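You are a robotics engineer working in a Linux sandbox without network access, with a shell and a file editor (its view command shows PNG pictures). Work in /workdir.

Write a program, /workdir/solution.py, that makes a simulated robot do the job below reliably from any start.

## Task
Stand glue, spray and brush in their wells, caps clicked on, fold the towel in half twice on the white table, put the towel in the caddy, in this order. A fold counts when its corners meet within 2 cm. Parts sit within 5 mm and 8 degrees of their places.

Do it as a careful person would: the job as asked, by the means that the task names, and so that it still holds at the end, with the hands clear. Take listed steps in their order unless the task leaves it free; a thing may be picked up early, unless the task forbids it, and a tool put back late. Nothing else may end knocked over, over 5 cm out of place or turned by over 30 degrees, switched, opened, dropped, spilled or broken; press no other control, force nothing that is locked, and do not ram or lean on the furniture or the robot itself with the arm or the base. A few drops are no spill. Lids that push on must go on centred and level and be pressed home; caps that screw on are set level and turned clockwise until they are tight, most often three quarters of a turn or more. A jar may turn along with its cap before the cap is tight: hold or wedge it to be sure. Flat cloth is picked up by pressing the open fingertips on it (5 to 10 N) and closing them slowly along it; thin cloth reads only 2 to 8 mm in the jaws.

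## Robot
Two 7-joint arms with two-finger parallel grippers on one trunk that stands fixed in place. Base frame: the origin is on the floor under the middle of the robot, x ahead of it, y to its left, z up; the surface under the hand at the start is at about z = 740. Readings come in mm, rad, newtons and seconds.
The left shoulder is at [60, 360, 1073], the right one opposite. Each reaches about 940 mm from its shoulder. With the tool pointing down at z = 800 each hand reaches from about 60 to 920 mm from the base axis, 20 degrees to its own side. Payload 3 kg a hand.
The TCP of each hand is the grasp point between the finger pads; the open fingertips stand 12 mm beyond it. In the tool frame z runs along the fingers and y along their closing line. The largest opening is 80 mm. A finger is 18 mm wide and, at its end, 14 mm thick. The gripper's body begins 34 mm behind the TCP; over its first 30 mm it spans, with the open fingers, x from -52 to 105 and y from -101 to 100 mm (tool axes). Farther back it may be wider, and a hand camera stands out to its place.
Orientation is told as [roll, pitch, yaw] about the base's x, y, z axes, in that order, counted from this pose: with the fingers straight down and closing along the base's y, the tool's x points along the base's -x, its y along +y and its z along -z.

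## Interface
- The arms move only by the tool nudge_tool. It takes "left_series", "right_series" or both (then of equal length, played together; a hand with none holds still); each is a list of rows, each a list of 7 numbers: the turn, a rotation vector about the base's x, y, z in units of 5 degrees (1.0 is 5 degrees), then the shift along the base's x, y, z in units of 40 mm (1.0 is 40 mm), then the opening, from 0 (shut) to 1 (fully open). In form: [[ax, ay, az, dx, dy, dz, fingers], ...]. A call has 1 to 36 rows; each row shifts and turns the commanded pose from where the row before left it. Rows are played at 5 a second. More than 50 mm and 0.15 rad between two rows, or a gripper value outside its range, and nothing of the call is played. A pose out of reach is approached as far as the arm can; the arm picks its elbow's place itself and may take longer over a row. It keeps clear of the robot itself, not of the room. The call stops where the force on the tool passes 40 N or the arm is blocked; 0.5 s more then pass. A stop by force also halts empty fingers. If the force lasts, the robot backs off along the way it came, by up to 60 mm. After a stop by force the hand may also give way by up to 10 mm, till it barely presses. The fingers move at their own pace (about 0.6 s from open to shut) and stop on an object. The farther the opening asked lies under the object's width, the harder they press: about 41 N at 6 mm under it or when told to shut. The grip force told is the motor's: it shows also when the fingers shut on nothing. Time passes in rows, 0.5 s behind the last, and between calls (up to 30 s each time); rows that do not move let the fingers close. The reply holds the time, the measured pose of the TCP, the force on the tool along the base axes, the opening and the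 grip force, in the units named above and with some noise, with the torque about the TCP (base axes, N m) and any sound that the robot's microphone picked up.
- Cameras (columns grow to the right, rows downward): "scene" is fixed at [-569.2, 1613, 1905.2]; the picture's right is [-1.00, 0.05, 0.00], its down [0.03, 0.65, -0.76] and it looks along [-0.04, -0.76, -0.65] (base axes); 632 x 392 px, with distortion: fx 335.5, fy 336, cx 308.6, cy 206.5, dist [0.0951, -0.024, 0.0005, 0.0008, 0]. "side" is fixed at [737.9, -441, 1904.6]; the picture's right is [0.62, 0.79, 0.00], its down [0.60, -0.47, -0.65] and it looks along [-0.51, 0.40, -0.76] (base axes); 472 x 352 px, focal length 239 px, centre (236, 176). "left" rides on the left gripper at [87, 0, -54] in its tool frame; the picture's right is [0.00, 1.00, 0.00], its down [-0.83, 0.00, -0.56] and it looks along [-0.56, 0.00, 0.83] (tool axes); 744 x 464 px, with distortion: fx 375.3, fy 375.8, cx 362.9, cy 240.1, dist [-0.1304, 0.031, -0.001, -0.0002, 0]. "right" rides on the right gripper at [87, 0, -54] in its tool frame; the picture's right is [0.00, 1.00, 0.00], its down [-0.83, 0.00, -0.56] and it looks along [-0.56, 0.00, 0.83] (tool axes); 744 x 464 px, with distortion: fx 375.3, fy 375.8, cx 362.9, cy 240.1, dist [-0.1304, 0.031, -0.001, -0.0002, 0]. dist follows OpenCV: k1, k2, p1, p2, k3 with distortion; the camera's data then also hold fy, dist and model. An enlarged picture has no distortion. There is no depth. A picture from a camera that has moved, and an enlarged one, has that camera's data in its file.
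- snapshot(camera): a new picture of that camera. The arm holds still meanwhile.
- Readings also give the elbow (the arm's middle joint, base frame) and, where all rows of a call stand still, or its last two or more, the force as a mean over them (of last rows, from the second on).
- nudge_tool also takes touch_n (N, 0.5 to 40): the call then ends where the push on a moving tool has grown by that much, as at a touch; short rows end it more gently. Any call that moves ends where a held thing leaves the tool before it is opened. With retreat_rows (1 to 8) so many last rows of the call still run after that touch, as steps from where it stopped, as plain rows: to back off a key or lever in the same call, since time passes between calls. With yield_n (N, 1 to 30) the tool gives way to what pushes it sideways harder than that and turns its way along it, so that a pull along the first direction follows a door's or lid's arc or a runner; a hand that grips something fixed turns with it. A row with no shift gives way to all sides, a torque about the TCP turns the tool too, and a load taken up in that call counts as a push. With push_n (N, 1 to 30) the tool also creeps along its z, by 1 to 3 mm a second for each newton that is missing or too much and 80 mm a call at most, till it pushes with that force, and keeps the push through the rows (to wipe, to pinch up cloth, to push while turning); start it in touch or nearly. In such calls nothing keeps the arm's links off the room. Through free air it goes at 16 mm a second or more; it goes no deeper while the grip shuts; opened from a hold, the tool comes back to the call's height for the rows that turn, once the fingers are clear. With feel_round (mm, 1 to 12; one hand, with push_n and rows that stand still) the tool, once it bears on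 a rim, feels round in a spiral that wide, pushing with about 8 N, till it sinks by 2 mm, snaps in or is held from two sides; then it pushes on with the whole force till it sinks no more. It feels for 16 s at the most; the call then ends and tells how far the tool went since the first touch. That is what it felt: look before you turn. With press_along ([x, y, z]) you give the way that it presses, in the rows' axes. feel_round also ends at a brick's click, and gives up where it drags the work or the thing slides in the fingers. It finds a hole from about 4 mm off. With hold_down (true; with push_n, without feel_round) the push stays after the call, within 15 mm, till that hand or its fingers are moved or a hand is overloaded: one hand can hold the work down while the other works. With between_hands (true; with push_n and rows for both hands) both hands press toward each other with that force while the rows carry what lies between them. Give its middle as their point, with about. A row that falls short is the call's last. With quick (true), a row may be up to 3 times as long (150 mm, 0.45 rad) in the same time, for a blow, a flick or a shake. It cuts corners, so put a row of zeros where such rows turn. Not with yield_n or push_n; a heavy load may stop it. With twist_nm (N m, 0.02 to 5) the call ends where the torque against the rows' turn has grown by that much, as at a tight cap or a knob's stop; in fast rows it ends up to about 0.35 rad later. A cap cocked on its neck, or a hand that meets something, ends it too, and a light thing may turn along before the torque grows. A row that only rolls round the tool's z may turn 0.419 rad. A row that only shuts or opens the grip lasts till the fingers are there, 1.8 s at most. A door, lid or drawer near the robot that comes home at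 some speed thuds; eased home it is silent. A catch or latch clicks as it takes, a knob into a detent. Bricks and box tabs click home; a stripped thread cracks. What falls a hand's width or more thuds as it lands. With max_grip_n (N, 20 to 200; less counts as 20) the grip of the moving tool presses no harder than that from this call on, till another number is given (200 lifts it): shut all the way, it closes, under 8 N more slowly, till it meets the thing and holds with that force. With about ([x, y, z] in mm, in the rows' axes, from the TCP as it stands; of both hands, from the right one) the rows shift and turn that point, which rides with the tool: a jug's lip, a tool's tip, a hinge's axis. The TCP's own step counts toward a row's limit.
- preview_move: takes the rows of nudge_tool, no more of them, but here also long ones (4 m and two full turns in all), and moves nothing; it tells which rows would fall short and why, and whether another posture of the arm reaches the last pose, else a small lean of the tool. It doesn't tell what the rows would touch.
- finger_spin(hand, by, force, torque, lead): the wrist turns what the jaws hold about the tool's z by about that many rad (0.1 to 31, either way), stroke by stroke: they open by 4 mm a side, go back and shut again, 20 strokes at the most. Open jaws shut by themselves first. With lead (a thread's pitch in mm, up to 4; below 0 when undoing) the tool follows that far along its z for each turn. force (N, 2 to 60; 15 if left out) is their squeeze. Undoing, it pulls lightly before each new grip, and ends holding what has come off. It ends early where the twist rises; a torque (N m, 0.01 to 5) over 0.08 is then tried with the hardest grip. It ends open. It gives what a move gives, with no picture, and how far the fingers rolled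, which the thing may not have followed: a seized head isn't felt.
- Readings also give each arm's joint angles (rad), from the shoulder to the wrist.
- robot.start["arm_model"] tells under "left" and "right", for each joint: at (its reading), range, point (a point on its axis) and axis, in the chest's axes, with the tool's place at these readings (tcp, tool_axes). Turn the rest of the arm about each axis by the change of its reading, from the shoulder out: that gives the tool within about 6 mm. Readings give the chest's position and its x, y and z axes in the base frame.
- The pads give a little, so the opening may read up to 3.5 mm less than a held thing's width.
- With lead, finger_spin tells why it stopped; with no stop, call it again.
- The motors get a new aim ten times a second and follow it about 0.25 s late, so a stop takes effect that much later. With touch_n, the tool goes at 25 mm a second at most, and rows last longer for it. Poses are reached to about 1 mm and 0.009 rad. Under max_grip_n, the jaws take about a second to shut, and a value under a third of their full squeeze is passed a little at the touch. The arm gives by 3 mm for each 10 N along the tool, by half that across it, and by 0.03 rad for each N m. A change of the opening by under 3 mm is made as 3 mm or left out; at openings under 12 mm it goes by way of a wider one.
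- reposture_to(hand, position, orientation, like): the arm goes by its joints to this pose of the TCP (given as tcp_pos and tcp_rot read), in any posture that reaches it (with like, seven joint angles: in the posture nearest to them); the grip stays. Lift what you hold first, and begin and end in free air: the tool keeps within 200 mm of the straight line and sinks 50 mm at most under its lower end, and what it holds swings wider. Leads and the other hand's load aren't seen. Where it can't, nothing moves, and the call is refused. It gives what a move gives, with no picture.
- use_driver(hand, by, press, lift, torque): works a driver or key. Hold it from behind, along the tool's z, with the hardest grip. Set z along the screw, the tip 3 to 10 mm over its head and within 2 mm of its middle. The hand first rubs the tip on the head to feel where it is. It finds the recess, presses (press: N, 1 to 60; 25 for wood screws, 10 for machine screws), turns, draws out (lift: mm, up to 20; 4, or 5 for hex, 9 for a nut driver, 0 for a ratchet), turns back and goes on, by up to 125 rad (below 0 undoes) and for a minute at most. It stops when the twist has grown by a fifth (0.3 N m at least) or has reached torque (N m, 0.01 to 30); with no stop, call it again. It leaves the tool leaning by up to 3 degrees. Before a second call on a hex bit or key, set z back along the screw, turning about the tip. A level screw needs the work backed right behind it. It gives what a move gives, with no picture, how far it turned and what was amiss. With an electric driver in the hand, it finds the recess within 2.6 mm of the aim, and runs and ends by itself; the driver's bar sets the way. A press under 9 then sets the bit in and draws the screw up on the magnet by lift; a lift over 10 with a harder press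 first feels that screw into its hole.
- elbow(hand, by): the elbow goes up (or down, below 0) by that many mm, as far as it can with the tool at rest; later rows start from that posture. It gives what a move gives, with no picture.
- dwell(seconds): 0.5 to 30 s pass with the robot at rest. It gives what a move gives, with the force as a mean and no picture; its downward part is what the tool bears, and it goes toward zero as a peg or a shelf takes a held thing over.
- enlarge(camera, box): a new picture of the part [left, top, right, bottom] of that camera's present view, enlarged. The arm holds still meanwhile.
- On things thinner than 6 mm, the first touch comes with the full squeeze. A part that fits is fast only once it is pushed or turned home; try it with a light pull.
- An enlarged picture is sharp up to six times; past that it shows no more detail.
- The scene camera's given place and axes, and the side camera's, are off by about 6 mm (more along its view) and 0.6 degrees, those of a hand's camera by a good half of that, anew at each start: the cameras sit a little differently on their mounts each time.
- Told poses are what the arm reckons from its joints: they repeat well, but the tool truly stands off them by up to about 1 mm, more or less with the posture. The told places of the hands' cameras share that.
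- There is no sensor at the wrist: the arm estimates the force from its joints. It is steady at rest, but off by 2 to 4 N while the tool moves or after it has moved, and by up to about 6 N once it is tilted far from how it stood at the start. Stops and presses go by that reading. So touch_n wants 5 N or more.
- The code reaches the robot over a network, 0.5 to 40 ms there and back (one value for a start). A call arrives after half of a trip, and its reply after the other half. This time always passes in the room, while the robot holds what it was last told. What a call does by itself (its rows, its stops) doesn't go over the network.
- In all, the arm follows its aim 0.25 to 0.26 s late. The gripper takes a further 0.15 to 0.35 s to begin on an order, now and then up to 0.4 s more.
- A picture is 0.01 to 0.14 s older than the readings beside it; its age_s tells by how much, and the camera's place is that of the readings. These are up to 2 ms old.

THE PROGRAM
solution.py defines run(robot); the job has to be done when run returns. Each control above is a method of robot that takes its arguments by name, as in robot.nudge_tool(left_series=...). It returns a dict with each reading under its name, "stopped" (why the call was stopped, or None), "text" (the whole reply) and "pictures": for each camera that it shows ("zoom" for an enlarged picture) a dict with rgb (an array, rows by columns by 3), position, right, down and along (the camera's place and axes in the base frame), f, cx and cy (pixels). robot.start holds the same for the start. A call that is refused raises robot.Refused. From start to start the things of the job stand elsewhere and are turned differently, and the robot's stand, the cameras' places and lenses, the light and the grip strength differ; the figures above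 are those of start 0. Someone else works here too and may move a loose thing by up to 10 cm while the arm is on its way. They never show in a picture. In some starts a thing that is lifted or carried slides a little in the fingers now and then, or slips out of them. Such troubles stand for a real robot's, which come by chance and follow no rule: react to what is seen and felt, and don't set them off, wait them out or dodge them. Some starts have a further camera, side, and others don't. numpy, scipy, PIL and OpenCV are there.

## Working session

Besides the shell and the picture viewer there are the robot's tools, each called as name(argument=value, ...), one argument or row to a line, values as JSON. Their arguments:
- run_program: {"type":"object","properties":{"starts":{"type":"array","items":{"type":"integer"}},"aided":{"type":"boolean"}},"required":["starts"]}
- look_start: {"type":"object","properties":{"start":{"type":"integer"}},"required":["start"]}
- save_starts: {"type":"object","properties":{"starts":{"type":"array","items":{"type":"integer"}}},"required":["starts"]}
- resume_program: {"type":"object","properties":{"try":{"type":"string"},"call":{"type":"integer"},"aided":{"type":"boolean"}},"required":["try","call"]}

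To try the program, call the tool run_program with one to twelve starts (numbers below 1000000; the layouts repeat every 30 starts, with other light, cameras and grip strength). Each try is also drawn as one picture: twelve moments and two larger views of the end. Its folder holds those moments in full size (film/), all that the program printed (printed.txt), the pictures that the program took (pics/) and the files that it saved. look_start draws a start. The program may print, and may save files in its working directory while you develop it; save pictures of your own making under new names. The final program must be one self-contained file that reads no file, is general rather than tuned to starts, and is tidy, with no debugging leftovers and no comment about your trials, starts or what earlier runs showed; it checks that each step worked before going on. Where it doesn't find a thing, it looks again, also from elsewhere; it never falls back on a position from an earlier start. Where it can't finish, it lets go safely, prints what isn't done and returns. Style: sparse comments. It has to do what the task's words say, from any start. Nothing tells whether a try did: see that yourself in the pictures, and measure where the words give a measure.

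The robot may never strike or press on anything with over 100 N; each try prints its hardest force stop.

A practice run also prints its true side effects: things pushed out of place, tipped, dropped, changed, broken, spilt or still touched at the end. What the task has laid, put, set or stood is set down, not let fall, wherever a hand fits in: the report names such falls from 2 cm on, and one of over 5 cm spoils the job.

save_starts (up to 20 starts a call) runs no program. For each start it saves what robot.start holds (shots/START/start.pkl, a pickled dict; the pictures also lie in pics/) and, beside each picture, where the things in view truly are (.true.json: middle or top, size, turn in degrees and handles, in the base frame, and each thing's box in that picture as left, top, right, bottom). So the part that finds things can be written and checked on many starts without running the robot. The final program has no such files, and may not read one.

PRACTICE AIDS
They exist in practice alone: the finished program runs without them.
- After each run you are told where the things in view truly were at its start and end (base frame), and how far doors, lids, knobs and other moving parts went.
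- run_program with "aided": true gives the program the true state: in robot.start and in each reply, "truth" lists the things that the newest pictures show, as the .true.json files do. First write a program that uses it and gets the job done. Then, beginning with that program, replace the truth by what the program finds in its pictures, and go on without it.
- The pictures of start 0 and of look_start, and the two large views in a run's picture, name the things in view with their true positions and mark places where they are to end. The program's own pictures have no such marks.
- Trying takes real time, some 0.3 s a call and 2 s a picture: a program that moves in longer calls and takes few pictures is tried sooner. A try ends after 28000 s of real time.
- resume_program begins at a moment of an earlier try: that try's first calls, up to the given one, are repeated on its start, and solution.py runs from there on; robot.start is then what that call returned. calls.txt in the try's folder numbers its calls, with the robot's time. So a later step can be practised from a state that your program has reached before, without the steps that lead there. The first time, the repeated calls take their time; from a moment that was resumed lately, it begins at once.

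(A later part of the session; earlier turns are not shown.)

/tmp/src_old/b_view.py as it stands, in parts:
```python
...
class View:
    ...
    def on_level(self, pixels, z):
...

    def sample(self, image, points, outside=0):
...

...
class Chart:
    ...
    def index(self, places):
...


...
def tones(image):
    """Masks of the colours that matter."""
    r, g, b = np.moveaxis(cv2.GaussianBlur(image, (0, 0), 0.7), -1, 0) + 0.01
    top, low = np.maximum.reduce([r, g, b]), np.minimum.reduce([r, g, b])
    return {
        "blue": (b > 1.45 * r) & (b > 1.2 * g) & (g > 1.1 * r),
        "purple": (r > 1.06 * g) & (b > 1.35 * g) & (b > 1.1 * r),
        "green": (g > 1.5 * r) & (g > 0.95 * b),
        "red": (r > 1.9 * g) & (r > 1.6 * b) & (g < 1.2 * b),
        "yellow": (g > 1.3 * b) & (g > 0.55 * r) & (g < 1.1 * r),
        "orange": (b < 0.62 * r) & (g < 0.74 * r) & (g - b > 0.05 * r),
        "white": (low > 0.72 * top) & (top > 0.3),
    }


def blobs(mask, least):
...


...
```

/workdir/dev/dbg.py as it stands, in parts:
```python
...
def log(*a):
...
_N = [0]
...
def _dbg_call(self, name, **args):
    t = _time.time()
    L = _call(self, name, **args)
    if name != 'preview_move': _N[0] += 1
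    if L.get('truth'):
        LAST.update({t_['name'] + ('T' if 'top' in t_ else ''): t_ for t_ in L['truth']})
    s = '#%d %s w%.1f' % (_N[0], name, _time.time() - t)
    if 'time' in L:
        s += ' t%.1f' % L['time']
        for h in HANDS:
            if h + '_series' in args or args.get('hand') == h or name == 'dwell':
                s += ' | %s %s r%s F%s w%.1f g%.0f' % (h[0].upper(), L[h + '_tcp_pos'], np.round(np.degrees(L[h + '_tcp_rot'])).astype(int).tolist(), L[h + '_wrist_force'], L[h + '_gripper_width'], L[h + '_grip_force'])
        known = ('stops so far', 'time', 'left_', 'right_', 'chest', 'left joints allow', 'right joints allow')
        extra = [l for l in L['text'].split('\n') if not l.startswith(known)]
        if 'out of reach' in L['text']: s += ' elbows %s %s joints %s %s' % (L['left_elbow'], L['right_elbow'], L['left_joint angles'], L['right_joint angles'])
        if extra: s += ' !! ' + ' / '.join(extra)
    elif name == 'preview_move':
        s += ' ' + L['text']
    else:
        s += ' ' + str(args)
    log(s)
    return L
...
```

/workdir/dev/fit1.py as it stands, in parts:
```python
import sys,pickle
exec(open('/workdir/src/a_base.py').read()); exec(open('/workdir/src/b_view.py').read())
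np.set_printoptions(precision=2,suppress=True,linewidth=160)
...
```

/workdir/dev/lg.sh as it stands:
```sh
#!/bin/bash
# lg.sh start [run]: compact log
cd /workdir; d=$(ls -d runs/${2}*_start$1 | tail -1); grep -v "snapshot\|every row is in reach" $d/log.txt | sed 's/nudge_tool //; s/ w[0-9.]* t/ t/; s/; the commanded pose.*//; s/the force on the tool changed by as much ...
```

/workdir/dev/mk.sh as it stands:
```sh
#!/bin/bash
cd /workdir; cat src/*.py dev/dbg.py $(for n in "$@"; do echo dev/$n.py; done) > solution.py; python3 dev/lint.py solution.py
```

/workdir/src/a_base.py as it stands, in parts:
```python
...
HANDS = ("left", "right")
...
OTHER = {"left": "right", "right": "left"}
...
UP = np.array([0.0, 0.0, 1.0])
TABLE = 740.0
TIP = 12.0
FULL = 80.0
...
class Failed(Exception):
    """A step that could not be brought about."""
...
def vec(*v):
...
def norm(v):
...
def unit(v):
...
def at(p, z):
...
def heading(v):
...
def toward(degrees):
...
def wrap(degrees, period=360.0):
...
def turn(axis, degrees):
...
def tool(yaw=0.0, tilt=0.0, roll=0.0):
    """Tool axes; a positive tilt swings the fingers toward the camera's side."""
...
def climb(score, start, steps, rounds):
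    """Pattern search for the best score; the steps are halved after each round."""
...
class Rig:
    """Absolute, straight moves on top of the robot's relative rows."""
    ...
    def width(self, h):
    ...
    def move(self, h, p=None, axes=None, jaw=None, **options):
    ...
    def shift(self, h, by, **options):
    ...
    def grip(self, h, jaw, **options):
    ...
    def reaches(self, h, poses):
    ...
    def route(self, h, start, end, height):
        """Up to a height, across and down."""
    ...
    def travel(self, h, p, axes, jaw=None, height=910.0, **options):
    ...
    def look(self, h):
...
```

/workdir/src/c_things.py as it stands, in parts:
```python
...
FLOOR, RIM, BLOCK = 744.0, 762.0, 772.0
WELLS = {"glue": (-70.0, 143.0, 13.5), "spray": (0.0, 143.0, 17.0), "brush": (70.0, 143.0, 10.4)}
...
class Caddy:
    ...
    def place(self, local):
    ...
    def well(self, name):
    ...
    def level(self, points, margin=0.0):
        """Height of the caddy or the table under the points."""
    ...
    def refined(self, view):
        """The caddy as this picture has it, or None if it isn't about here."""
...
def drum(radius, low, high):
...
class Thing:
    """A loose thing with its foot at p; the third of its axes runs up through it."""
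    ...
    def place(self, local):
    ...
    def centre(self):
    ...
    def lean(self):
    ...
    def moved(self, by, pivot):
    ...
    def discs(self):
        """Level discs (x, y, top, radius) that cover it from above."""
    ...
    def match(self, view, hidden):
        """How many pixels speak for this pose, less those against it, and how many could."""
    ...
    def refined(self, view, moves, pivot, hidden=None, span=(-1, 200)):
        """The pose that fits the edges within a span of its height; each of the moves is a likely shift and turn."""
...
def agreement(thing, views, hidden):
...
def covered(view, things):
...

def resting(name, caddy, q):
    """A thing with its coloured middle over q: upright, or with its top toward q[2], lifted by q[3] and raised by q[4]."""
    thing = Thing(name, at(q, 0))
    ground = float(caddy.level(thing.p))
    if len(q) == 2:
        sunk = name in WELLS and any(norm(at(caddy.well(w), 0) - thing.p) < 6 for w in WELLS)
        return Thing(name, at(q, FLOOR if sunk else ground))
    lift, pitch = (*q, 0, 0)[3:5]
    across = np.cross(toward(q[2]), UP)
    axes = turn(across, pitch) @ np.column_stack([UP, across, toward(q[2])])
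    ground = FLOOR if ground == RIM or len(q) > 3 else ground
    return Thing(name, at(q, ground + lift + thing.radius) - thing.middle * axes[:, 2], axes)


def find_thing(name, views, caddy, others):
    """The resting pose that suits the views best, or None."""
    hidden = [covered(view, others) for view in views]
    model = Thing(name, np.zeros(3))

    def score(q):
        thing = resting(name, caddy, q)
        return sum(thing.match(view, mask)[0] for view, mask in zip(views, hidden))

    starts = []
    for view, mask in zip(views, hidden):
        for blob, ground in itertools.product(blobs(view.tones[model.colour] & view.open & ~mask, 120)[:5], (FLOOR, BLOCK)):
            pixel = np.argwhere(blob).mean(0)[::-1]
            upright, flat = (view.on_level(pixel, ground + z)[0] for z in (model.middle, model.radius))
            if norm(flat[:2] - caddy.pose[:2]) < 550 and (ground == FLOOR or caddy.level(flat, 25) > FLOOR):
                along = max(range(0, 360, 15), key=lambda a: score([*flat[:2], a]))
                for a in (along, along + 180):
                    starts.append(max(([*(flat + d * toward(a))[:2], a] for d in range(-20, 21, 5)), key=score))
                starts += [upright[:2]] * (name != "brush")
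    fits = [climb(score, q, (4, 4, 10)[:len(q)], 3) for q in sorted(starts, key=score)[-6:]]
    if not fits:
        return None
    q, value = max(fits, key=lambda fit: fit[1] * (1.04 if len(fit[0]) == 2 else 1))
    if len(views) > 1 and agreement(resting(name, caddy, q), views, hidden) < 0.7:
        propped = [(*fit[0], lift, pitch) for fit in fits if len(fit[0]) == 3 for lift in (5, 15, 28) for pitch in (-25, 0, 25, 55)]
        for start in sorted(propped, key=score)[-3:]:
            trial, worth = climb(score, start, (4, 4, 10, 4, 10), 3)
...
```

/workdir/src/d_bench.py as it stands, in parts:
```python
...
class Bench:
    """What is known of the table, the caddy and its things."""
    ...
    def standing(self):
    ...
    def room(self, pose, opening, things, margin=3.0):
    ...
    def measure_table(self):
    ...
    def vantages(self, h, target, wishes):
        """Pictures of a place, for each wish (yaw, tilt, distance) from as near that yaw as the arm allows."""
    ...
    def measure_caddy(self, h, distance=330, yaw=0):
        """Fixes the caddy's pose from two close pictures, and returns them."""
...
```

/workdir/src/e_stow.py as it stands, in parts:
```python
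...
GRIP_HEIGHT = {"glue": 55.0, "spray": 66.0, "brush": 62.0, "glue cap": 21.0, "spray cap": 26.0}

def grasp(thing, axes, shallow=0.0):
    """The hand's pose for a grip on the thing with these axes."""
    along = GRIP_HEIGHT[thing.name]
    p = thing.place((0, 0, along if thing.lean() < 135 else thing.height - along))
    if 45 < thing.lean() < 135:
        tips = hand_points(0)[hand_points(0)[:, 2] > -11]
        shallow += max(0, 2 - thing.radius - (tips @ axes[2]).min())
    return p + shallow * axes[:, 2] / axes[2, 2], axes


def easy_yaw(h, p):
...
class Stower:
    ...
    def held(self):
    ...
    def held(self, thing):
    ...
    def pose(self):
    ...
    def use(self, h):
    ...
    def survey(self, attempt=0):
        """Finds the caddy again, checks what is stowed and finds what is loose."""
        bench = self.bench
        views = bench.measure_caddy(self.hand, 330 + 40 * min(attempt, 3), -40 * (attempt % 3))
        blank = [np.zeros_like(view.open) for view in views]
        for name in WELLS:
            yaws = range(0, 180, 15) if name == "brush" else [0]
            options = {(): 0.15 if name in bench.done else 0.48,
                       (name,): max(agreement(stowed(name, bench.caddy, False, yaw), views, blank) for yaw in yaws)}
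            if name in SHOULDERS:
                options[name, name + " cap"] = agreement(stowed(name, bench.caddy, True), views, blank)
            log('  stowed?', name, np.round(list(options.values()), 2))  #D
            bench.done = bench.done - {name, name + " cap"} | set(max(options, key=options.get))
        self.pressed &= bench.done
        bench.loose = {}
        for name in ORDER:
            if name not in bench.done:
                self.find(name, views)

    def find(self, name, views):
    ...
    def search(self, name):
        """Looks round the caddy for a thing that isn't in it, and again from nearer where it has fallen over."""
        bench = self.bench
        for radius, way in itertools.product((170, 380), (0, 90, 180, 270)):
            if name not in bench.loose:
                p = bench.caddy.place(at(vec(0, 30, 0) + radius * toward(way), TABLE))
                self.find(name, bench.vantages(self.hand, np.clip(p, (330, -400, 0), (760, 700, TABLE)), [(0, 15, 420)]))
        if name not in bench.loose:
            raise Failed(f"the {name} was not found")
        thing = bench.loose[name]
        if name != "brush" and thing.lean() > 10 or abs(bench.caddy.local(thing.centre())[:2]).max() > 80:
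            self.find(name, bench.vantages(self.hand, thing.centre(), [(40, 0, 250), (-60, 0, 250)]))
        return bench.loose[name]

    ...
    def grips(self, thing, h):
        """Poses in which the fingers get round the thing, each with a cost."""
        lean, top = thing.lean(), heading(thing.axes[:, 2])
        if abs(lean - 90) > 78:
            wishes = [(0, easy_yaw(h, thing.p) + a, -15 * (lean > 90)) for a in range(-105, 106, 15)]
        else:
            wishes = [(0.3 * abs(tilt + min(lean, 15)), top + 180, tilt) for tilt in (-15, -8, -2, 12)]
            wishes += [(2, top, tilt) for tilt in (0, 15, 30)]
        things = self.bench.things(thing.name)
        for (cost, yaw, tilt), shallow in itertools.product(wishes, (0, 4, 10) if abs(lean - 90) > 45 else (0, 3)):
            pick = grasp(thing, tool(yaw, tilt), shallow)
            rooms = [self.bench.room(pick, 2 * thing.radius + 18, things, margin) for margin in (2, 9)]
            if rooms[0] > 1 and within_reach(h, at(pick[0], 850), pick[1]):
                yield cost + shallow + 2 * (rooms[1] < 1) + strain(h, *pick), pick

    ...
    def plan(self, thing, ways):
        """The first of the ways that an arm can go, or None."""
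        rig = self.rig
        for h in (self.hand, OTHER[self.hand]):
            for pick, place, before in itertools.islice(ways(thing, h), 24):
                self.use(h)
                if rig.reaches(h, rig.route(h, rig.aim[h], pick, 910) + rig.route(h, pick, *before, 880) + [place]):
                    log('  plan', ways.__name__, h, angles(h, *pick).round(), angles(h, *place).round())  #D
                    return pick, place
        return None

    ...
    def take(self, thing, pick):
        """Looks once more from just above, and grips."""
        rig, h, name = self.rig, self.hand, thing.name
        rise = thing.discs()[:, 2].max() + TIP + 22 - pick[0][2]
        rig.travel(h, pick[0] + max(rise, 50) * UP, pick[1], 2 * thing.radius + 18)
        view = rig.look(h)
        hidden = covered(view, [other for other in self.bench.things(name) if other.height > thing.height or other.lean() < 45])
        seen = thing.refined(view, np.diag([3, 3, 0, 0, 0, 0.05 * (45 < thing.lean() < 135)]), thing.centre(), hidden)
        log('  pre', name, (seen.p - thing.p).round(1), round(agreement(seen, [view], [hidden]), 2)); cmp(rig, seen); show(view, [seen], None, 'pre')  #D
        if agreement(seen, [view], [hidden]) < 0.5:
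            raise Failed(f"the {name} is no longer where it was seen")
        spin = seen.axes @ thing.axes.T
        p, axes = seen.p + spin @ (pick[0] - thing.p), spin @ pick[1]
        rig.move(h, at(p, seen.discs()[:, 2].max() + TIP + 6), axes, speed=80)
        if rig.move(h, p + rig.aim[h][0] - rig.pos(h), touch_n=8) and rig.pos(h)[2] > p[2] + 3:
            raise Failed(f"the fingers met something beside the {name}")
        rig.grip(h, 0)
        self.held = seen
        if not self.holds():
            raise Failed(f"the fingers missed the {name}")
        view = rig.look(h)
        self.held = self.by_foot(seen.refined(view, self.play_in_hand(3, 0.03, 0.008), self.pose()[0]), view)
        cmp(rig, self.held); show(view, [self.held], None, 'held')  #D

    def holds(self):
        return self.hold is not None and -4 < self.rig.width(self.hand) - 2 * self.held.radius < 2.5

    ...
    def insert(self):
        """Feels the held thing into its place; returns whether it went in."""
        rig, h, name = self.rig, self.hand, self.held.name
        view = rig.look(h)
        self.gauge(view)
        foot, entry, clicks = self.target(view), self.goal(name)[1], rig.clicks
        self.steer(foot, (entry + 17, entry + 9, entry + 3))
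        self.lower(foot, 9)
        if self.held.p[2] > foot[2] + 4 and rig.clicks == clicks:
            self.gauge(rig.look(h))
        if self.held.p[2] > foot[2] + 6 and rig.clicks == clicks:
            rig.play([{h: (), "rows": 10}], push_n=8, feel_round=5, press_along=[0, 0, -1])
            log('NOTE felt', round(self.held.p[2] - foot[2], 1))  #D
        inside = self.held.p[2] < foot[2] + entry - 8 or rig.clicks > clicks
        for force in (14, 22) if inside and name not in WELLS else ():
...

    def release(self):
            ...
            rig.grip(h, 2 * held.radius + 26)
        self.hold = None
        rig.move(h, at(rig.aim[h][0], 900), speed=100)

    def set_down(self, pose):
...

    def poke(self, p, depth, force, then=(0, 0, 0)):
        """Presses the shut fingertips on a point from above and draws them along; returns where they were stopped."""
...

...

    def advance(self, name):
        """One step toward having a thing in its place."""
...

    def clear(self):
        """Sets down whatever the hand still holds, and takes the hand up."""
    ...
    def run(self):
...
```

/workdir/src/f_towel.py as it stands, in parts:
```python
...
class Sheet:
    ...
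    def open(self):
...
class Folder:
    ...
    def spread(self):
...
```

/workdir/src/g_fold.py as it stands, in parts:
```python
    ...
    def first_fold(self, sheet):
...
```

```bash
cd /workdir; python3 - <<'EOF'
p='/workdir/src/b_view.py'; s=open(p).read()
s=s.replace('''"purple": (r > 1.06 * g) & (b > 1.35 * g) & (b > 1.1 * r),''','''"purple": (r > 1.06 * g) & (b > np.where(top > 0.4, 1.2, 1.35) * g) & (b > 1.08 * r),''')
s=s.replace('''"green": (g > 1.5 * r) & (g > 0.95 * b),''','''"green": (g > 1.5 * r) & (g > 0.95 * b) | (g > 1.17 * r) & (g > 1.1 * b),''')
open(p,'w').write(s)
p='/workdir/src/c_things.py'; s=open(p).read()
a=s.index('def resting'); 
s=s[:a]+'''def resting(name, caddy, q):
    """A thing with its coloured middle over q: upright, or with its top toward q[2], then lifted, raised and rolled."""
    thing = Thing(name, at(q, 0))
    ground = float(caddy.level(thing.p))
    if len(q) == 2:
        sunk = name in WELLS and any(norm(at(caddy.well(w), 0) - thing.p) < 6 for w in WELLS)
        return Thing(name, at(q, FLOOR if sunk else ground))
    lift, pitch, roll = (*q, 0, 0, 0)[3:6]
    across = np.cross(toward(q[2]), UP)
    axes = turn(across, pitch) @ np.column_stack([UP, across, toward(q[2])]) @ turn(UP, roll)
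    ground = FLOOR if ground == RIM or len(q) > 3 else ground
    return Thing(name, at(q, ground + lift + thing.radius) - thing.middle * axes[:, 2], axes)


def open_end_down(cap, views):
    """The cap or the cap turned end for end, as the shading of its ends tells: the open one is dark inside."""
    votes = []
    for view, (z, way) in itertools.product(views, ((0, -1), (cap.height, 1))):
        facing = way * unit(view.eye - cap.centre()) @ cap.axes[:, 2]
        light = np.where(view.open, np.log(view.image.mean(2) + 0.02), np.nan).astype(np.float32)
        rings = view.sample(light, cap.place([drum(f * cap.radius, z, z) for f in (0.3, 0.55, 0.85, 0.93)]), np.nan)
        if facing > 0.3 and np.isfinite(rings).all():
            hollow = np.median(rings[2:].max(0)) - np.percentile(rings[:2], 35)
            log('  hollow', cap.name, way, round(facing, 2), round(float(hollow), 2))  #D
            votes.append(way * facing * np.clip(hollow - 0.25, -0.25, 0.25))
    return cap.moved(np.r_[0, 0, 0, math.pi * cap.axes[:, 0]], cap.centre()) if sum(votes) > 0 else cap


def find_thing(name, views, caddy, others):
    """The resting pose that suits the views best, or None."""
    hidden = [covered(view, others) for view in views]
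    model = Thing(name, np.zeros(3))

    def score(q):
        thing = resting(name, caddy, q)
        return sum(thing.match(view, mask)[0] for view, mask in zip(views, hidden))

    starts = []
    for view, mask in zip(views, hidden):
        for blob, ground in itertools.product(blobs(view.tones[model.colour] & view.open & ~mask, 120)[:5], (FLOOR, BLOCK)):
            pixel = np.argwhere(blob).mean(0)[::-1]
            upright, flat = (view.on_level(pixel, ground + z)[0] for z in (model.middle, model.radius))
            if norm(flat[:2] - caddy.pose[:2]) < 650 and (ground == FLOOR or caddy.level(flat, 25) > FLOOR):
                along = max(range(0, 360, 15), key=lambda a: score([*flat[:2], a]))
                for a in (along, along + 180):
                    starts.append(max(([*(flat + d * toward(a))[:2], a] for d in range(-20, 21, 5)), key=score))
                starts += [upright[:2]] * (name != "brush")
    fits = [climb(score, q, (4, 4, 10)[:len(q)], 3) for q in sorted(starts, key=score)[-6:]]
    if not fits:
        return None
    q, value = max(fits, key=lambda fit: fit[1] * (1.04 if len(fit[0]) == 2 else 1))
    if len(views) > 1 and agreement(resting(name, caddy, q), views, hidden) < 0.8:
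        rolls = (0, 45, 90, 135) if name == "brush" else (0,)
        propped = [(*fit[0], *more) for fit in fits if len(fit[0]) == 3
                   for more in itertools.product((4, 15, 28), (-25, 3, 25, 55), rolls)]
        for start in sorted(propped, key=score)[-3:]:
            trial, worth = climb(score, start, (4, 4, 10, 4, 10, 20), 3)
            if worth / 1.12 > value:
                q, value = trial, worth / 1.12
    thing = resting(name, caddy, q)
    log('  agree', name, round(agreement(thing, views, hidden), 2), np.round(q))  #D
    if agreement(thing, views, hidden) < 0.4:
        return None
    if name in WELLS:
        return thing
    for view, mask in zip(views, hidden):
        thing = thing.refined(view, np.diag([1, 1, 0, 0, 0, 0.03]), thing.centre(), mask)
    return open_end_down(thing, views)
'''
open(p,'w').write(s)
p='/workdir/src/e_stow.py'; s=open(p).read()
s=s.replace('''        for h in (self.hand, OTHER[self.hand]):
            for pick, place, before''','''        for h in HANDS:
            for pick, place, before''')
s=s.replace('''        bench = self.bench
        views = bench.measure_caddy(''','''        bench = self.bench
        self.use("left")
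        views = bench.measure_caddy(''')
s=s.replace('''        return self.hold is not None and -4 < self.rig.width(self.hand) - 2 * self.held.radius < 2.5''','''        return self.hold is not None and -4 < self.rig.width(self.hand) - 2 * self.held.radius < (2.5, 7)[self.held.name == "brush"]''')
s=s.replace('''        inside = self.held.p[2] < foot[2] + entry - 8 or rig.clicks > clicks''','''        inside = self.held.p[2] < foot[2] + (18 if name in WELLS else 7) or rig.clicks > clicks''')
s=s.replace('''        if agreement(seen, [view], [hidden]) < 0.5:
            raise Failed(f"the {name} is no longer where it was seen")''','''        if agreement(seen, [view], [hidden]) < 0.4:
            raise Failed(f"the {name} is no longer where it was seen")''')
s=s.replace('''            self.find(name, bench.vantages(self.hand, thing.centre(), [(40, 0, 250), (-60, 0, 250)]))''','''            yaw = wrap(heading(thing.axes[:, 2]) + 40, 180) - 40 if thing.lean() > 10 else 0
            self.find(name, bench.vantages(self.hand, thing.centre(), [(yaw, -8, 250), (yaw - 90 * np.sign(yaw + 40), 0, 250)]))''')
open(p,'w').write(s)
EOF
sed -i 's/"===\\|TROUBLE/"===\\|hollow\\|TROUBLE/' dev/sl.sh
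cat > dev/sl.sh <<'EOF'
#!/bin/bash
cd /workdir; for d in runs/${1}_start${2:-*}; do echo "== $d"; python3 - $d/log.txt <<'PY' | sed 's/array//; s/the commanded.*//' | cut -c1-${W:-150}
import sys,re
pend=[]
for l in open(sys.argv[1]):
    l=l.rstrip()
    if l.startswith('#'): continue
    if re.match(r'  (found|hollow|agree)',l): pend.append(l.strip()); continue
    if l.startswith('==='): name=l[4:].strip(); continue
    if re.search('plan|draw out|pressed|TROUBLE',l) and pend:
        mine=[p for p in pend if re.match(r'\w+ %s (?!cap)'%name,p)]
        print('  '+name+': '+' | '.join(re.sub(r'\w+ %s '%name,lambda m:m[0][0]+' ',p) for p in mine[-5:]).replace('  ',' ').replace('array','')); pend=[]
    if re.search('TROUBLE|NOTE|plan|TRUE|CRASH|STOWED',l): print(l.split('| caddy')[0])
PY
done
EOF
bash dev/mk.sh tw2 hf e40b e47
```

```text
NO ATTR held setter 916
```

run_program(
  starts=[1,5,7,9],
  aided=true,
)

```text
start 1: the program ran to its end; ended at 274 s after 262 calls; force stops 0; side effects: none; picture: runs/087_start1/film.png
truly, at the start (base frame, mm): glue stick middle [380.0, 237.0, 786.0], turned 127.0 degrees; bed spray middle [453.0, 139.0, 792.0], turned 127.0 degrees; nozzle brush middle [512.0, 257.0, 752.0], turned -143.0 degrees; glue cap middle [501.0, 175.0, 757.0], turned 127.0 degrees; spray cap middle [428.0, 273.0, 760.0], turned 127.0 degrees; towel middle [453.0, -236.0, 766.0], its own corners [[401.0, -241.0, 749.0], [463.0, -329.0, 748.0], [393.0, -293.0, 767.0], [478.0, -121.0, 741.0]], 20% lying open; white table top [646.0, -233.0, 740.0], turned -90.0 degrees; caddy top [461.0, 220.0, 744.0], turned 127.0 degrees; fan carrier middle [636.0, 589.0, 764.0], turned 0.0 degrees; caddy middle [437.0, 202.0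, 756.0], turned 127.0 degrees
truly, at the end (base frame, mm): glue stick middle [388.0, 79.0, 786.0], turned 127.0 degrees; bed spray middle [346.0, 134.0, 792.0], turned -34.0 degrees; nozzle brush middle [304.0, 190.0, 795.0], turned -54.0 degrees; glue cap middle [388.0, 79.0, 822.0], turned 131.0 degrees; spray cap middle [346.0, 134.0, 830.0], turned 141.0 degrees; towel middle [453.0, -236.0, 766.0], its own corners [[401.0, -241.0, 749.0], [463.0, -329.0, 748.0], [393.0, -293.0, 767.0], [478.0, -121.0, 741.0]], 20% lying open; white table top [646.0, -233.0, 740.0], turned -90.0 degrees; caddy top [461.0, 220.0, 744.0], turned 127.0 degrees; caddy middle [437.0, 202.0, 756.0], turned 127.0 degrees; folded teal t-shirt middle [461.0, -691.0, 771.0], turned -89.0 degrees; folded teal t-shirt middle [470.0, -687.0, 750.0], turned -91.0 degrees

start 5: the program ran to its end; ended at 657 s after 583 calls; force stops 0; side effects: none; picture: runs/087_start5/film.png
truly, at the start (base frame, mm): glue stick middle [456.0, 385.0, 786.0], turned 141.0 degrees; bed spray middle [551.0, 309.0, 792.0], turned 141.0 degrees; nozzle brush middle [578.0, 438.0, 752.0], turned -129.0 degrees; glue cap middle [589.0, 356.0, 757.0], turned 141.0 degrees; spray cap middle [493.0, 432.0, 760.0], turned 141.0 degrees; towel middle [531.0, -126.0, 766.0], its own corners [[486.0, -145.0, 741.0], [560.0, -223.0, 745.0], [467.0, -179.0, 744.0], [519.0, -8.0, 741.0]], 19% lying open; white table top [696.0, -183.0, 740.0], turned -90.0 degrees; caddy top [539.0, 390.0, 744.0], turned 141.0 degrees; caddy middle [520.0, 366.0, 756.0], turned 141.0 degrees; fan carrier middle [686.0, 639.0, 764.0], turned 0.0 degrees
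truly, at the end (base frame, mm): glue stick middle [504.0, 234.0, 786.0], turned 156.0 degrees; bed spray middle [449.0, 278.0, 792.0], turned 142.0 degrees; nozzle brush middle [396.0, 322.0, 795.0], turned 150.0 degrees; glue cap middle [504.0, 234.0, 822.0], turned 142.0 degrees; spray cap middle [449.0, 278.0, 830.0], turned -18.0 degrees; towel middle [531.0, -126.0, 766.0], its own corners [[486.0, -145.0, 741.0], [560.0, -223.0, 745.0], [467.0, -179.0, 744.0], [519.0, -8.0, 741.0]], 19% lying open; white table top [696.0, -183.0, 740.0], turned -90.0 degrees; caddy top [539.0, 390.0, 744.0], turned 141.0 degrees; caddy middle [520.0, 366.0, 756.0], turned 141.0 degrees; folded teal t-shirt middle [511.0, -641.0, 771.0], turned -89.0 degrees; folded teal t-shirt middle [520.0, -637.0, 750.0], turned -91.0 degrees; fan carrier middle [686.0, 639.0, 764.0], turned 0.0 degrees

start 7: the program ran to its end; ended at 629 s after 655 calls; force stops 0; side effects: none; picture: runs/087_start7/film.png
truly, at the start (base frame, mm): glue stick middle [396.0, 247.0, 786.0], turned 165.0 degrees; bed spray middle [513.0, 215.0, 792.0], turned 165.0 degrees; nozzle brush middle [487.0, 345.0, 752.0], turned -105.0 degrees; glue cap middle [529.0, 273.0, 757.0], turned 165.0 degrees; spray cap middle [411.0, 305.0, 760.0], turned 165.0 degrees; towel middle [466.0, -181.0, 764.0], its own corners [[390.0, -194.0, 743.0], [476.0, -263.0, 741.0], [424.0, -212.0, 795.0], [479.0, -82.0, 741.0]], 23% lying open; white table top [646.0, -183.0, 740.0], turned -90.0 degrees; caddy top [470.0, 284.0, 744.0], turned 165.0 degrees; caddy middle [462.0, 255.0, 756.0], turned 165.0 degrees
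truly, at the end (base frame, mm): glue stick middle [500.0, 127.0, 786.0], turned 165.0 degrees; bed spray middle [432.0, 147.0, 792.0], turned 165.0 degrees; nozzle brush middle [365.0, 166.0, 795.0], turned 152.0 degrees; glue cap middle [777.0, -150.0, 753.0], turned -159.0 degrees; spray cap middle [432.0, 147.0, 830.0], turned -73.0 degrees; towel middle [466.0, -181.0, 764.0], its own corners [[390.0, -194.0, 743.0], [476.0, -263.0, 741.0], [424.0, -212.0, 795.0], [479.0, -82.0, 741.0]], 23% lying open; white table top [646.0, -183.0, 740.0], turned -90.0 degrees; caddy top [470.0, 284.0, 744.0], turned 165.0 degrees; folded teal t-shirt middle [461.0, -641.0, 771.0], turned -89.0 degrees; folded teal t-shirt middle [469.0, -637.0, 750.0], turned -91.0 degrees; caddy middle [462.0, 255.0, 756.0], turned 165.0 degrees

start 9: the program ran to its end; ended at 767 s after 633 calls; force stops 1, the hardest at 40 N; side effects: none; picture: runs/087_start9/film.png
truly, at the start (base frame, mm): glue stick middle [428.0, 334.0, 786.0], turned 85.0 degrees; bed spray middle [416.0, 213.0, 792.0], turned 85.0 degrees; nozzle brush middle [539.0, 261.0, 752.0], turned 175.0 degrees; glue cap middle [476.0, 207.0, 757.0], turned 85.0 degrees; spray cap middle [488.0, 329.0, 760.0], turned 85.0 degrees; towel middle [431.0, -160.0, 764.0], its own corners [[383.0, -165.0, 742.0], [428.0, -270.0, 750.0], [426.0, -155.0, 794.0], [471.0, -30.0, 741.0]], 25% lying open; white table top [646.0, -183.0, 740.0], turned -90.0 degrees; caddy top [477.0, 267.0, 744.0], turned 85.0 degrees; caddy middle [447.0, 270.0, 756.0], turned 85.0 degrees; fan carrier middle [636.0, 639.0, 764.0], turned 0.0 degrees; winder leaflet middle [935.0, -293.0, 873.0], turned -90.0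 degrees; box leaflet middle [935.0, 157.0, 873.0], turned -90.0 degrees
truly, at the end (base frame, mm): glue stick middle [387.0, 222.0, 775.0], turned 120.0 degrees; bed spray middle [335.0, 281.0, 792.0], turned 57.0 degrees; nozzle brush middle [342.0, 351.0, 795.0], turned 153.0 degrees; glue cap middle [476.0, 205.0, 757.0], turned 81.0 degrees; spray cap middle [335.0, 281.0, 830.0], turned -98.0 degrees; towel middle [431.0, -160.0, 764.0], its own corners [[383.0, -165.0, 742.0], [428.0, -270.0, 750.0], [426.0, -155.0, 794.0], [471.0, -30.0, 741.0]], 25% lying open; white table top [646.0, -183.0, 740.0], turned -90.0 degrees; caddy top [477.0, 267.0, 744.0], turned 85.0 degrees; caddy middle [447.0, 270.0, 756.0], turned 85.0 degrees; folded teal t-shirt middle [461.0, -641.0, 771.0], turned -89.0 degrees; folded teal t-shirt middle [470.0, -637.0, 750.0], turned -91.0 degrees; fan carrier middle [636.0, 639.0, 764.0], turned 0.0 degrees
```

```bash
cd /workdir; W=200 bash dev/sl.sh 087 5 | head -64;  W=200 bash dev/sl.sh 087 7 | head -50; W=200 bash dev/sl.sh 087 9 | head -30
```

```text
== runs/087_start5
  glue: a 0.71 [455. 386.] | f (([455.4, 386.3, 785.8]), 0, 0)
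  plan direct left [-1.  0.  0.] [14.  0.  0.]
  spray: a 0.67 [551. 309.] | f (([551.1, 309.3, 792. ]), 0, 0)
  plan direct left [-26.   0.   0.] [-26.   0.   0.]
  brush: a 0.74 [589. 432. 502.] | f (([578.3, 440.5, 751.6]), 90, 142)
  plan direct left [-38. -15.   0.] [67. 75.  0.]
NOTE dropped brush 0.42 call 83
TROUBLE dropped
   TRUE brush [476.0, 423.0, 762.0] tilt 103 yaw -135.0 
  brush: a 0.79 [466. 433. 315. 10. -12.  5.] | f (([475.7, 423.8, 758.7]), 102, -45)
NOTE draw out brush
  brush: a 0.77 [465. 431. 320.] | f (([476. , 422. , 751.6]), 90, -40)
NOTE draw out brush
  brush: a 0.75 [465. 430. 315. 10. -14. -10.] | f (([474.9, 420.7, 758.1]), 104, -45)
NOTE draw out brush
  brush: a 0.74 [464. 429. 320.] | f (([475.1, 419.7, 751.6]), 90, -40)
NOTE draw out brush
  glue cap: a 0.64 [590. 357.] | h 1 0.93 -0.03 | h 1 0.95 -0.01 | f (([591.7, 354.8, 757.4]), 0, 0)
  plan direct left [-21.   0.   0.] [-21.   0.   0.]
NOTE dropped glue cap 0.79 call 195
TROUBLE dropped
   TRUE glue cap [521.0, 256.0, 785.0] tilt 0 yaw 142.0 
  glue cap: f (([522.7, 256.8, 785.4]), 0, 0) | a 0.87 [520. 256.] | h 1 0.82 -0.1 | h 1 0.89 0.01 | f (([520.8, 257.1, 785.4]), 0, 0)
  plan direct left [27.  0.  0.] [27.  0.  0.]
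  spray cap: a 0.72 [495. 455.] | h 1 0.88 0.04 | h 1 0.99 0.02 | f (([494.7, 455.3, 760. ]), 0, 0)
  plan direct left [52.  0.  0.] [52.  0.  0.]
NOTE dropped spray cap 0.2 call 259
TROUBLE dropped
   TRUE spray cap [535.0, 360.0, 761.0] tilt 90 yaw 43.0 
  spray cap: h 1 0.45 0.44 | f (([535.5, 361.1, 760.4]), 90, -47) | a 0.84 [533. 360. 138.] | h 1 0.57 0.58 | f (([532.6, 358.1, 760.4]), 90, -46)
NOTE draw out spray cap
  spray cap: h -1 0.38 0.33 | f (([537. , 358.6, 760.4]), 90, 133) | a 0.83 [533. 360. 135.] | h 1 0.56 0.51 | f (([532.3, 357.8, 760.4]), 90, -46)
NOTE draw out spray cap
  spray cap: h 1 0.42 0.63 | f (([545. , 379.2, 760.4]), 90, -47) | a 0.82 [544. 377. 140.] | h 1 0.58 0.55 | f (([542.7, 374.8, 760.4]), 90, -45)
  plan indirect left [-45.  15.   0.] [-15.  15.  -0.]
  spray cap: a 0.75 [593. 398. 162.] | f (([594.9, 397.8, 760.4]), 90, 164) | a 0.81 [592. 396. 162.] | h 1 0.57 1.08 | f (([592.7, 398.3, 760.4]), 90, -15)
  plan direct left [-195.  -15.    0.] [60. 75. -0.]
  brush: a 0.79 [465. 430. 315.  9. -12. -5.] | f (([474.4, 419.8, 757.7]), 102, -45)
  plan indirect left [-45.  15.  -0.] [-15.   3.   0.]
  brush: a 0.68 [526. 398. 345.] | f (([540. , 394.2, 751.6]), 90, -15)
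  plan direct left [-195.  -15.    0.] [60. 75. -0.]
STOWED at call 470 657.4
== runs/087_start7
  glue: a 0.74 [395. 246.] | f (([395. , 245.9, 785.8]), 0, 0)
  plan direct left [-54.   0.   0.] [-54.   0.   0.]
NOTE dropped glue 0.74 call 29
TROUBLE dropped
   TRUE glue [482.0, 146.0, 814.0] tilt 0 yaw 165.0 
  glue: a 0.7 [481. 145.] | f (([481.2, 144.5, 813.8]), 0, 0) | a 0.84 [483. 145.] | f (([482.6, 145.3, 813.8]), 0, 0)
  plan direct left [-47.   0.   0.] [-47.   0.   0.]
  spray: a 0.65 [514. 213.] | f (([514.1, 213.3, 792. ]), 0, 0)
  plan direct left [-38.   0.   0.] [-38.   0.   0.]
  brush: a 0.81 [499. 340. 525.] | f (([485.9, 343.8, 751.6]), 90, 165)
  plan direct left [-15. -15.   0.] [-105.   75.    0.]
NOTE dropped brush 0.27 call 111
TROUBLE dropped
   TRUE brush [327.0, 257.0, 763.0] tilt 109 yaw -105.0 
  brush: a 0.7 [337. 246. 520.] | f (([323.8, 250.6, 747.6]), 90, 160) | a 0.63 [335. 244. 155.] | f (([322. , 249.7, 747.6]), 90, 155)
NOTE draw out brush
  brush: a 0.64 [334. 243. 515.] | f (([321.3, 249.1, 747.6]), 90, 155) | a 0.9 [337. 254. 165. 13. -20. 185.] | f (([324.4, 257. , 759.8]), 110, 165)
NOTE draw out brush
  brush: a 0.76 [338. 251. 525. 15. -20. -5.] | f (([325.2, 254.7, 761.8]), 110, 165) | a 0.78 [335. 248. 160.  4. -12. 175.] | f (([321.8, 252.3, 752.7]), 102, 160)
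NOTE draw out brush
  brush: a 0.8 [337. 248. 160.  8. -7. 15.] | f (([324. , 252.9, 757.9]), 97, 160) | a 0.83 [334. 251. 162.  8. -17.  0.] | f (([321.7, 254.6, 755.5]), 107, 162)
NOTE draw out brush
  glue cap: a 0.69 [528. 272.] | h 1 0.9 -0.03 | h 1 0.96 0.01 | f (([528.6, 273.1, 757.4]), 0, 0)
  plan direct left [-46.   0.   0.] [-46.   0.   0.]
NOTE dropped glue cap 0.89 call 201
TROUBLE dropped
   TRUE glue cap [493.0, 123.0, 869.0] tilt 5 yaw 165.0 
  glue cap: h 1 0.58 0.01 | f (([480.1, -96.2, 753.4]), 0, 0) | a 1.0 [717.  8.] | h 1 0.46 0.02 | f (([717.3,  7. , 753.4]), 0, 0)
  plan direct left [-48.   0.   0.] [-48.   0.   0.]
TROUBLE the glue cap is no longer where it was seen
   TRUE glue cap [719.0, 13.0, 804.0] tilt 3 yaw 163.0 
  glue cap: a 0.85 [ 778. -155. 115.] | f (([ 777.6, -154.4, 753. ]), 90, 114) | f None
NOTE draw out glue cap
TROUBLE the fingers can't get there
   TRUE glue cap [777.0, -150.0, 753.0] tilt 90 yaw -159.0 
  glue cap: a 0.72 [ 775. -153. 110.] | h 1 0.84 0.22 | f (([ 775.7, -152.6, 753. ]), 90, 111) | f None
NOTE draw out glue cap
TROUBLE the fingers can't get there
   TRUE glue cap [777.0, -150.0, 753.0] tilt 90 yaw -159.0 
  glue cap: a 0.78 [ 775. -153. 112.] | h 1 0.8 0.31 | h 1 0.83 0.15 | f (([ 775. , -152.2, 753. ]), 90, 110) | f None
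NOTE draw out glue cap
TROUBLE the fingers can't get there
   TRUE glue cap [777.0, -150.0, 753.0] tilt 90 yaw -159.0 
  spray cap: a 0.72 [405. 317.] | h 1 0.96 0.02 | h 1 0.88 -0.02 | f (([405.1, 317.6, 760. ]), 0, 0)
  plan direct left [-27.   0.   0.] [-42.   0.   0.]
NOTE dropped spray cap 0.96 call 269
TROUBLE dropped
   TRUE spray cap [360.0, 54.0, 756.0] tilt 0 yaw -72.0 
  spray cap: f (([357.8, 52.4, 756. ]), 0, 0) | a 0.89 [359. 52.] | h 1 0.82 0.04 | h 1 0.9 0.04 | f (([359.5, 52.9, 756. ]), 0, 0)
== runs/087_start9
  glue: a 0.71 [427. 335.] | f (([427.3, 334.7, 785.8]), 0, 0)
  plan direct left [-39.   0.   0.] [-39.   0.   0.]
NOTE dropped glue 0.85 call 29
TROUBLE dropped
   TRUE glue [356.0, 216.0, 785.0] tilt 90 yaw 86.0 
  glue: a 0.7 [362. 216. 175.] | f (([355. , 216.8, 785.4]), 90, 175) | a 0.76 [363. 217. 178.] | f (([355.8, 217.2, 785.4]), 90, 178)
NOTE draw out glue
TROUBLE the fingers can't get there
   TRUE glue [356.0, 216.0, 785.0] tilt 90 yaw 86.0 
  glue: a 0.74 [364. 216. 355.] | f (([371. , 215.1, 785.4]), 90, -5) | a 0.74 [363. 216. 175.] | f (([356.1, 216.6, 785.4]), 90, 175)
NOTE draw out glue
TROUBLE the fingers can't get there
   TRUE glue [356.0, 216.0, 785.0] tilt 90 yaw 86.0 
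  glue: a 0.76 [362. 215. 178.] | f (([354.7, 215.5, 785.4]), 90, 178) | a 0.72 [362. 217. 178.] | f (([355.5, 217. , 785.4]), 90, 178)
NOTE draw out glue
TROUBLE the fingers can't get there
   TRUE glue [356.0, 216.0, 785.0] tilt 90 yaw 86.0 
  glue: a 0.74 [361. 216. 175.] | f (([354.4, 216.4, 785.4]), 90, 175) | a 0.75 [363. 217. 178.] | f (([355.7, 216.9, 785.4]), 90, 178)
NOTE draw out glue
TROUBLE the fingers can't get there
   TRUE glue [356.0, 216.0, 785.0] tilt 90 yaw 86.0 
  spray: a 0.32 [483. 323. 235. 20. 75.  0.] | f None | a 0.86 [415. 211.] | f (([414.9, 211.3, 792. ]), 0, 0)
  plan direct left [-13.   0.   0.] [-43.   0.   0.]
NOTE no well
  brush: a 0.76 [539. 247. 445.] | f (([539.9, 260.8, 751.6]), 90, 85)
  plan direct left [-95. -15.   0.] [70. 75.  0.]
NOTE dropped brush 0.27 call 203
TROUBLE dropped
   TRUE brush [450.0, 275.0, 752.0] tilt 90 yaw 30.0 
```

```bash
cd /workdir; bash dev/lg.sh 7 087 | awk '/^#19[6-9]/{f=1} f' | grep -v "preview" | head -14 | cut -c1-190; bash dev/lg.sh 9 087 | grep -B9 -A4 "passed 40\|force on the tool pass\|blocked" | grep -v preview | cut -c1-220 | head -40; python3 dev/mont.py a 2 600 $(ls runs/087_start7/dbg_2[0-4]*pre.jpg | head -2)
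```

```text
#196 dwell t315.8 | L [529.8, 271.4, 764.5] r[0, 0, -46] F[-1.0, -0.3, 1.1] w25.1 g36 | R [330.3, -560.5, 1019.7] r[0, 0, 0] F[-0.1, -0.4, 1.0] w79.6 g0
   ERR glue cap [ 2.1 -2.9 -1.6] lean 0.2 true 2 
#199 t318.6 | L [497.5, 147.8, 874.0] r[0, 0, -46] F[0.3, 2.9, -0.5] w25.1 g35
#200 t319.7 | L [490.8, 118.6, 873.5] r[0, 0, -46] F[0.3, 1.8, -0.3] w35.0 g0
#201 dwell t321.2 | L [490.7, 118.8, 873.5] r[0, 0, -46] F[-0.3, 1.3, -0.1] w35.0 g0 | R [330.2, -560.6, 1019.7] r[0, 0, 0] F[0.2, -0.2, 0.4] w79.6 g0
NOTE dropped glue cap 0.89 call 201
TROUBLE dropped
   TRUE glue cap [493.0, 123.0, 869.0] tilt 5 yaw 165.0 | caddy [470.0, 284.0, 744.0] 165.0
#203 t322.3 | L [490.7, 118.8, 873.5] r[0, 0, -46] F[-0.3, 1.1, -0.1] w55.0 g0
#204 t323.2 | L [490.4, 118.5, 910.0] r[0, 0, -46] F[-0.2, -0.8, 0.4] w55.0 g0
#205 t325.0 | L [393.1, 293.9, 1046.8] r[0, 0, -41] F[-1.5, 0.4, -0.2] w80.0 g0
#206 dwell t326.0 | L [393.1, 293.8, 1046.8] r[0, 0, -41] F[-1.3, 0.2, -0.7] w80.0 g0 | R [330.3, -560.5, 1019.7] r[0, 0, 0] F[-0.2, 0.3, 0.2] w79.6 g0
#208 t328.6 | L [486.2, 314.8, 1047.1] r[0, 0, -116] F[-0.1, 0.3, -0.4] w80.0 g0
#209 dwell t329.6 | L [486.1, 314.9, 1047.1] r[0, 0, -116] F[0.1, 0.6, -0.3] w80.0 g0 | R [330.3, -560.6, 1019.7] r[0, 0, 0] F[0.1, 0.1, -0.3] w79.6 g0
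  found glue cap (array([475.2, 208.6, 757.4]), 0, 0)
  agree spray cap 0.74 [486. 329.]
  hollow spray cap 1 0.93 0.03
  hollow spray cap 1 0.96 0.07
  found spray cap (array([486.8, 329.9, 760. ]), 0, 0)
===  brush
NOTE draw out brush
#222 t371.4 | L [448.0, 275.3, 791.5] r[0, 0, -32] F[-0.9, 1.4, 0.0] w0.0 g28
#223 t373.7 | L [447.9, 275.1, 772.1] r[0, 0, -32] F[-2.9, 2.7, 1.2] w0.0 g28 !!  9 (left hand): TOUCH
#224 t375.0 | L [466.0, 271.6, 771.9] r[0, 0, -32] F[-1.3, -0.1, 0.9] w1.8 g0 !!  4 (left hand): the force on the tool passed its limit at 40 N (the readings are from after the stop)
#225 t378.0 | L [336.0, 215.6, 1119.1] r[0, 0, 30] F[-0.6, 1.9, -0.2] w79.6 g0
#226 dwell t379.0 | L [336.1, 215.6, 1119.2] r[0, 0, 30] F[-0.5, 1.9, -0.1] w79.6 g0 | R [330.1, -559.9, 1020.2] r[0, 0, 0] F[0.0, -1.4, 1.6] w80.0 g0
#228 t382.6 | L [406.3, 384.4, 1119.3] r[0, 0, -75] F[-1.7, -0.2, -1.7] w79.6 g0
#229 dwell t383.6 | L [406.3, 384.5, 1119.2] r[0, 0, -75] F[-1.6, 0.6, -1.9] w79.6 g0 | R [330.1, -559.9, 1020.2] r[0, 0, 0] F[1.4, -1.9, 0.3] w80.0 g0
```

View /workdir/view/a.png

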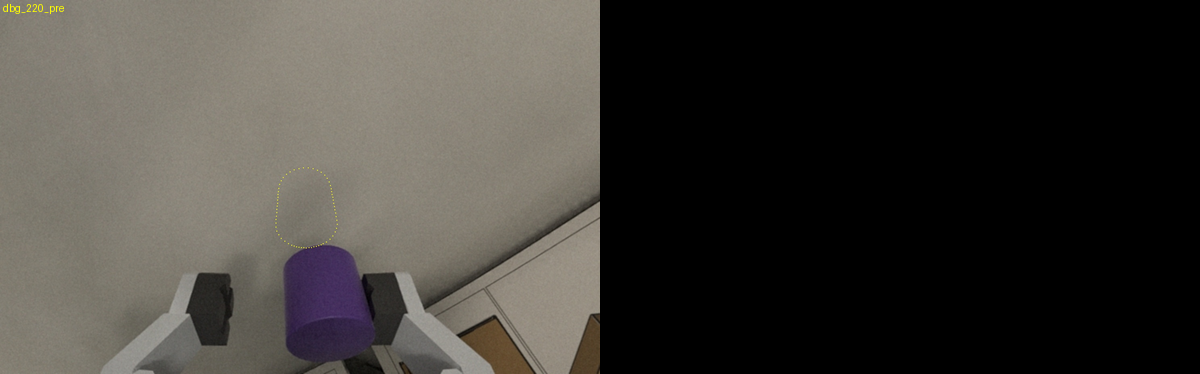

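```bash
cd /workdir; python3 - <<'EOF'
p='/workdir/src/c_things.py'; s=open(p).read()
s=s.replace("np.clip(hollow - 0.25, -0.25, 0.25)","np.clip(hollow - 0.18, -0.18, 0.3)")
s=s.replace('''    if name in WELLS:
        return thing
    for view, mask in zip(views, hidden):
        thing = thing.refined(view, np.diag([1, 1, 0, 0, 0, 0.03]), thing.centre(), mask)
    return open_end_down(thing, views)
''','''    return thing if name in WELLS else open_end_down(thing, views)
''')
s=s.replace('''        facing = way * unit(view.eye - cap.centre()) @ cap.axes[:, 2]
''','''        seen = cap.refined(view, np.diag([1.5, 1.5, 0, 0, 0, 0.03]), cap.centre())
        facing = way * unit(view.eye - cap.centre()) @ cap.axes[:, 2]
''').replace("view.sample(light, cap.place([drum","view.sample(light, seen.place([drum")
open(p,'w').write(s)
p='/workdir/src/e_stow.py'; s=open(p).read()
s=s.replace('''def grasp(thing, axes, shallow=0.0):
    """The hand's pose for a grip on the thing with these axes."""
    along = GRIP_HEIGHT[thing.name]
''','''def grasp(thing, axes, shallow, lower):
    """The hand's pose for a grip on the thing with these axes."""
    along = GRIP_HEIGHT[thing.name] - lower
''')
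s=s.replace('''        for (cost, yaw, tilt), shallow in itertools.product(wishes, (0, 4, 10) if abs(lean - 90) > 45 else (0, 3)):
            pick = grasp(thing, tool(yaw, tilt), shallow)
''','''        holds = [(0, 0), (4, 0), (10, 0)] if abs(lean - 90) > 45 else [(0, 0), (3, 0)] + [(0, 14), (0, 35)] * (thing.name in WELLS)
        for (cost, yaw, tilt), (shallow, lower) in itertools.product(wishes, holds):
            pick = grasp(thing, tool(yaw, tilt), shallow, lower)
''').replace("yield cost + shallow + 2 *","yield cost + shallow + lower / 4 + 2 *")
a=s.index("    def poke"); b=s.index("    def advance")
s=s[:a]+'''    def touch(self, p, force, then=(0, 0, 0)):
        """Presses the shut fingertips on a point from above, where they have room to go on by a step."""
        rig, h, p = self.rig, self.hand, p + TIP * UP
        things = [thing for thing in self.bench.things() if np.linalg.norm(thing.discs()[:, :2] - p[:2], axis=1).min() > 12]
        for a, tilt in sorted(itertools.product(range(-120, 121, 20), (0, 20, 40)), key=lambda wish: abs(wish[0]) + 9 * wish[1]):
            axes = tool(easy_yaw(h, p) + a, tilt)
            if all(self.bench.room((q + 8 * UP, axes), 0, things) > 0 for q in (p, p + then)) and rig.reaches(
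                    h, rig.route(h, rig.aim[h], (p, axes), 910)):
                rig.travel(h, p + 20 * UP, axes, 0)
                return rig.move(h, p - 12 * UP, touch_n=force, speed=15)
        raise Failed("the fingers can't get there")

    def press_home(self, name):
        bottle = self.bench.standing()[name.split()[0]]
        top, clicks = bottle.place((0, 0, bottle.height)), self.rig.clicks
        self.touch(top, 28)
        if self.pose()[0][2] - TIP < top[2] + 1.5 or self.rig.clicks > clicks:
            self.pressed.add(name)
        log('NOTE pressed', self.rig.clicks - clicks, name in self.pressed)  #D
        self.clear()

    def draw_out(self, thing):
        """Draws a thing that the fingers can't get round away from the caddy's walls."""
        caddy, p = self.bench.caddy, thing.centre()
        way = 40 * unit(caddy.place((0, -20, p[2])) - p) * (1 if caddy.level(p) > TABLE else -1)
        log('NOTE draw out', thing.name)  #D
        self.touch(p + (thing.radius if abs(thing.lean() - 90) < 45 else thing.height / 2) * UP, 6, way)
        self.rig.shift(self.hand, way, speed=20, push_n=5, press_along=[0, 0, -1])
        self.clear()

'''+s[b:]
s=s.replace('''        self.hold = None
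        rig.grip(h, min(FULL, rig.width(h) + 20))
''','''            rig.grip(h, rig.width(h) + 20)
        self.hold = None
''').replace('''        if not self.holds():
            raise Failed(f"the fingers missed the {name}")''','''        if not self.holds():
            rig.grip(h, max(2 * thing.radius + 18, rig.width(h) + 8))
            raise Failed(f"the fingers missed the {name}")''')
open(p,'w').write(s)
EOF
grep -n "def clear" -A10 src/e_stow.py
cat > dev/e48.py <<'EOF'
def main(robot):
    g = Rig(robot); b = Bench(g)
    g.travel('left', vec(430, 280, 1000), tool(-90), FULL, height=930); g.look('left')
    b.measure_table(); Stower(b).run(); log('STOWED at call', _N[0], g.read['time'])
    f = Folder(b); s = f.spread(); log('FLAT at call', _N[0])
    if not f.first_fold(s): return
    s = f.look(420); log('STRIP at call', _N[0])
EOF
bash dev/mk.sh tw2 hf e40b e48
```

```text
382:    def clear(self):
383-        """Sets down whatever the hand still holds, and takes the hand up."""
384-        rig, h = self.rig, self.hand
385-        if self.holds():
386-            rig.move(h, at(rig.aim[h][0], PRESS), touch_n=7)
387-            rig.grip(h, rig.width(h) + 20)
388-        self.hold = None
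389-        rig.move(h, at(rig.aim[h][0], max(910, rig.aim[h][0][2])), speed=100)
390-
391-    def run(self):
392-        bench, tries, name = self.bench, dict.fromkeys(ORDER, 0), ORDER[0]
NO ATTR held setter 913
```

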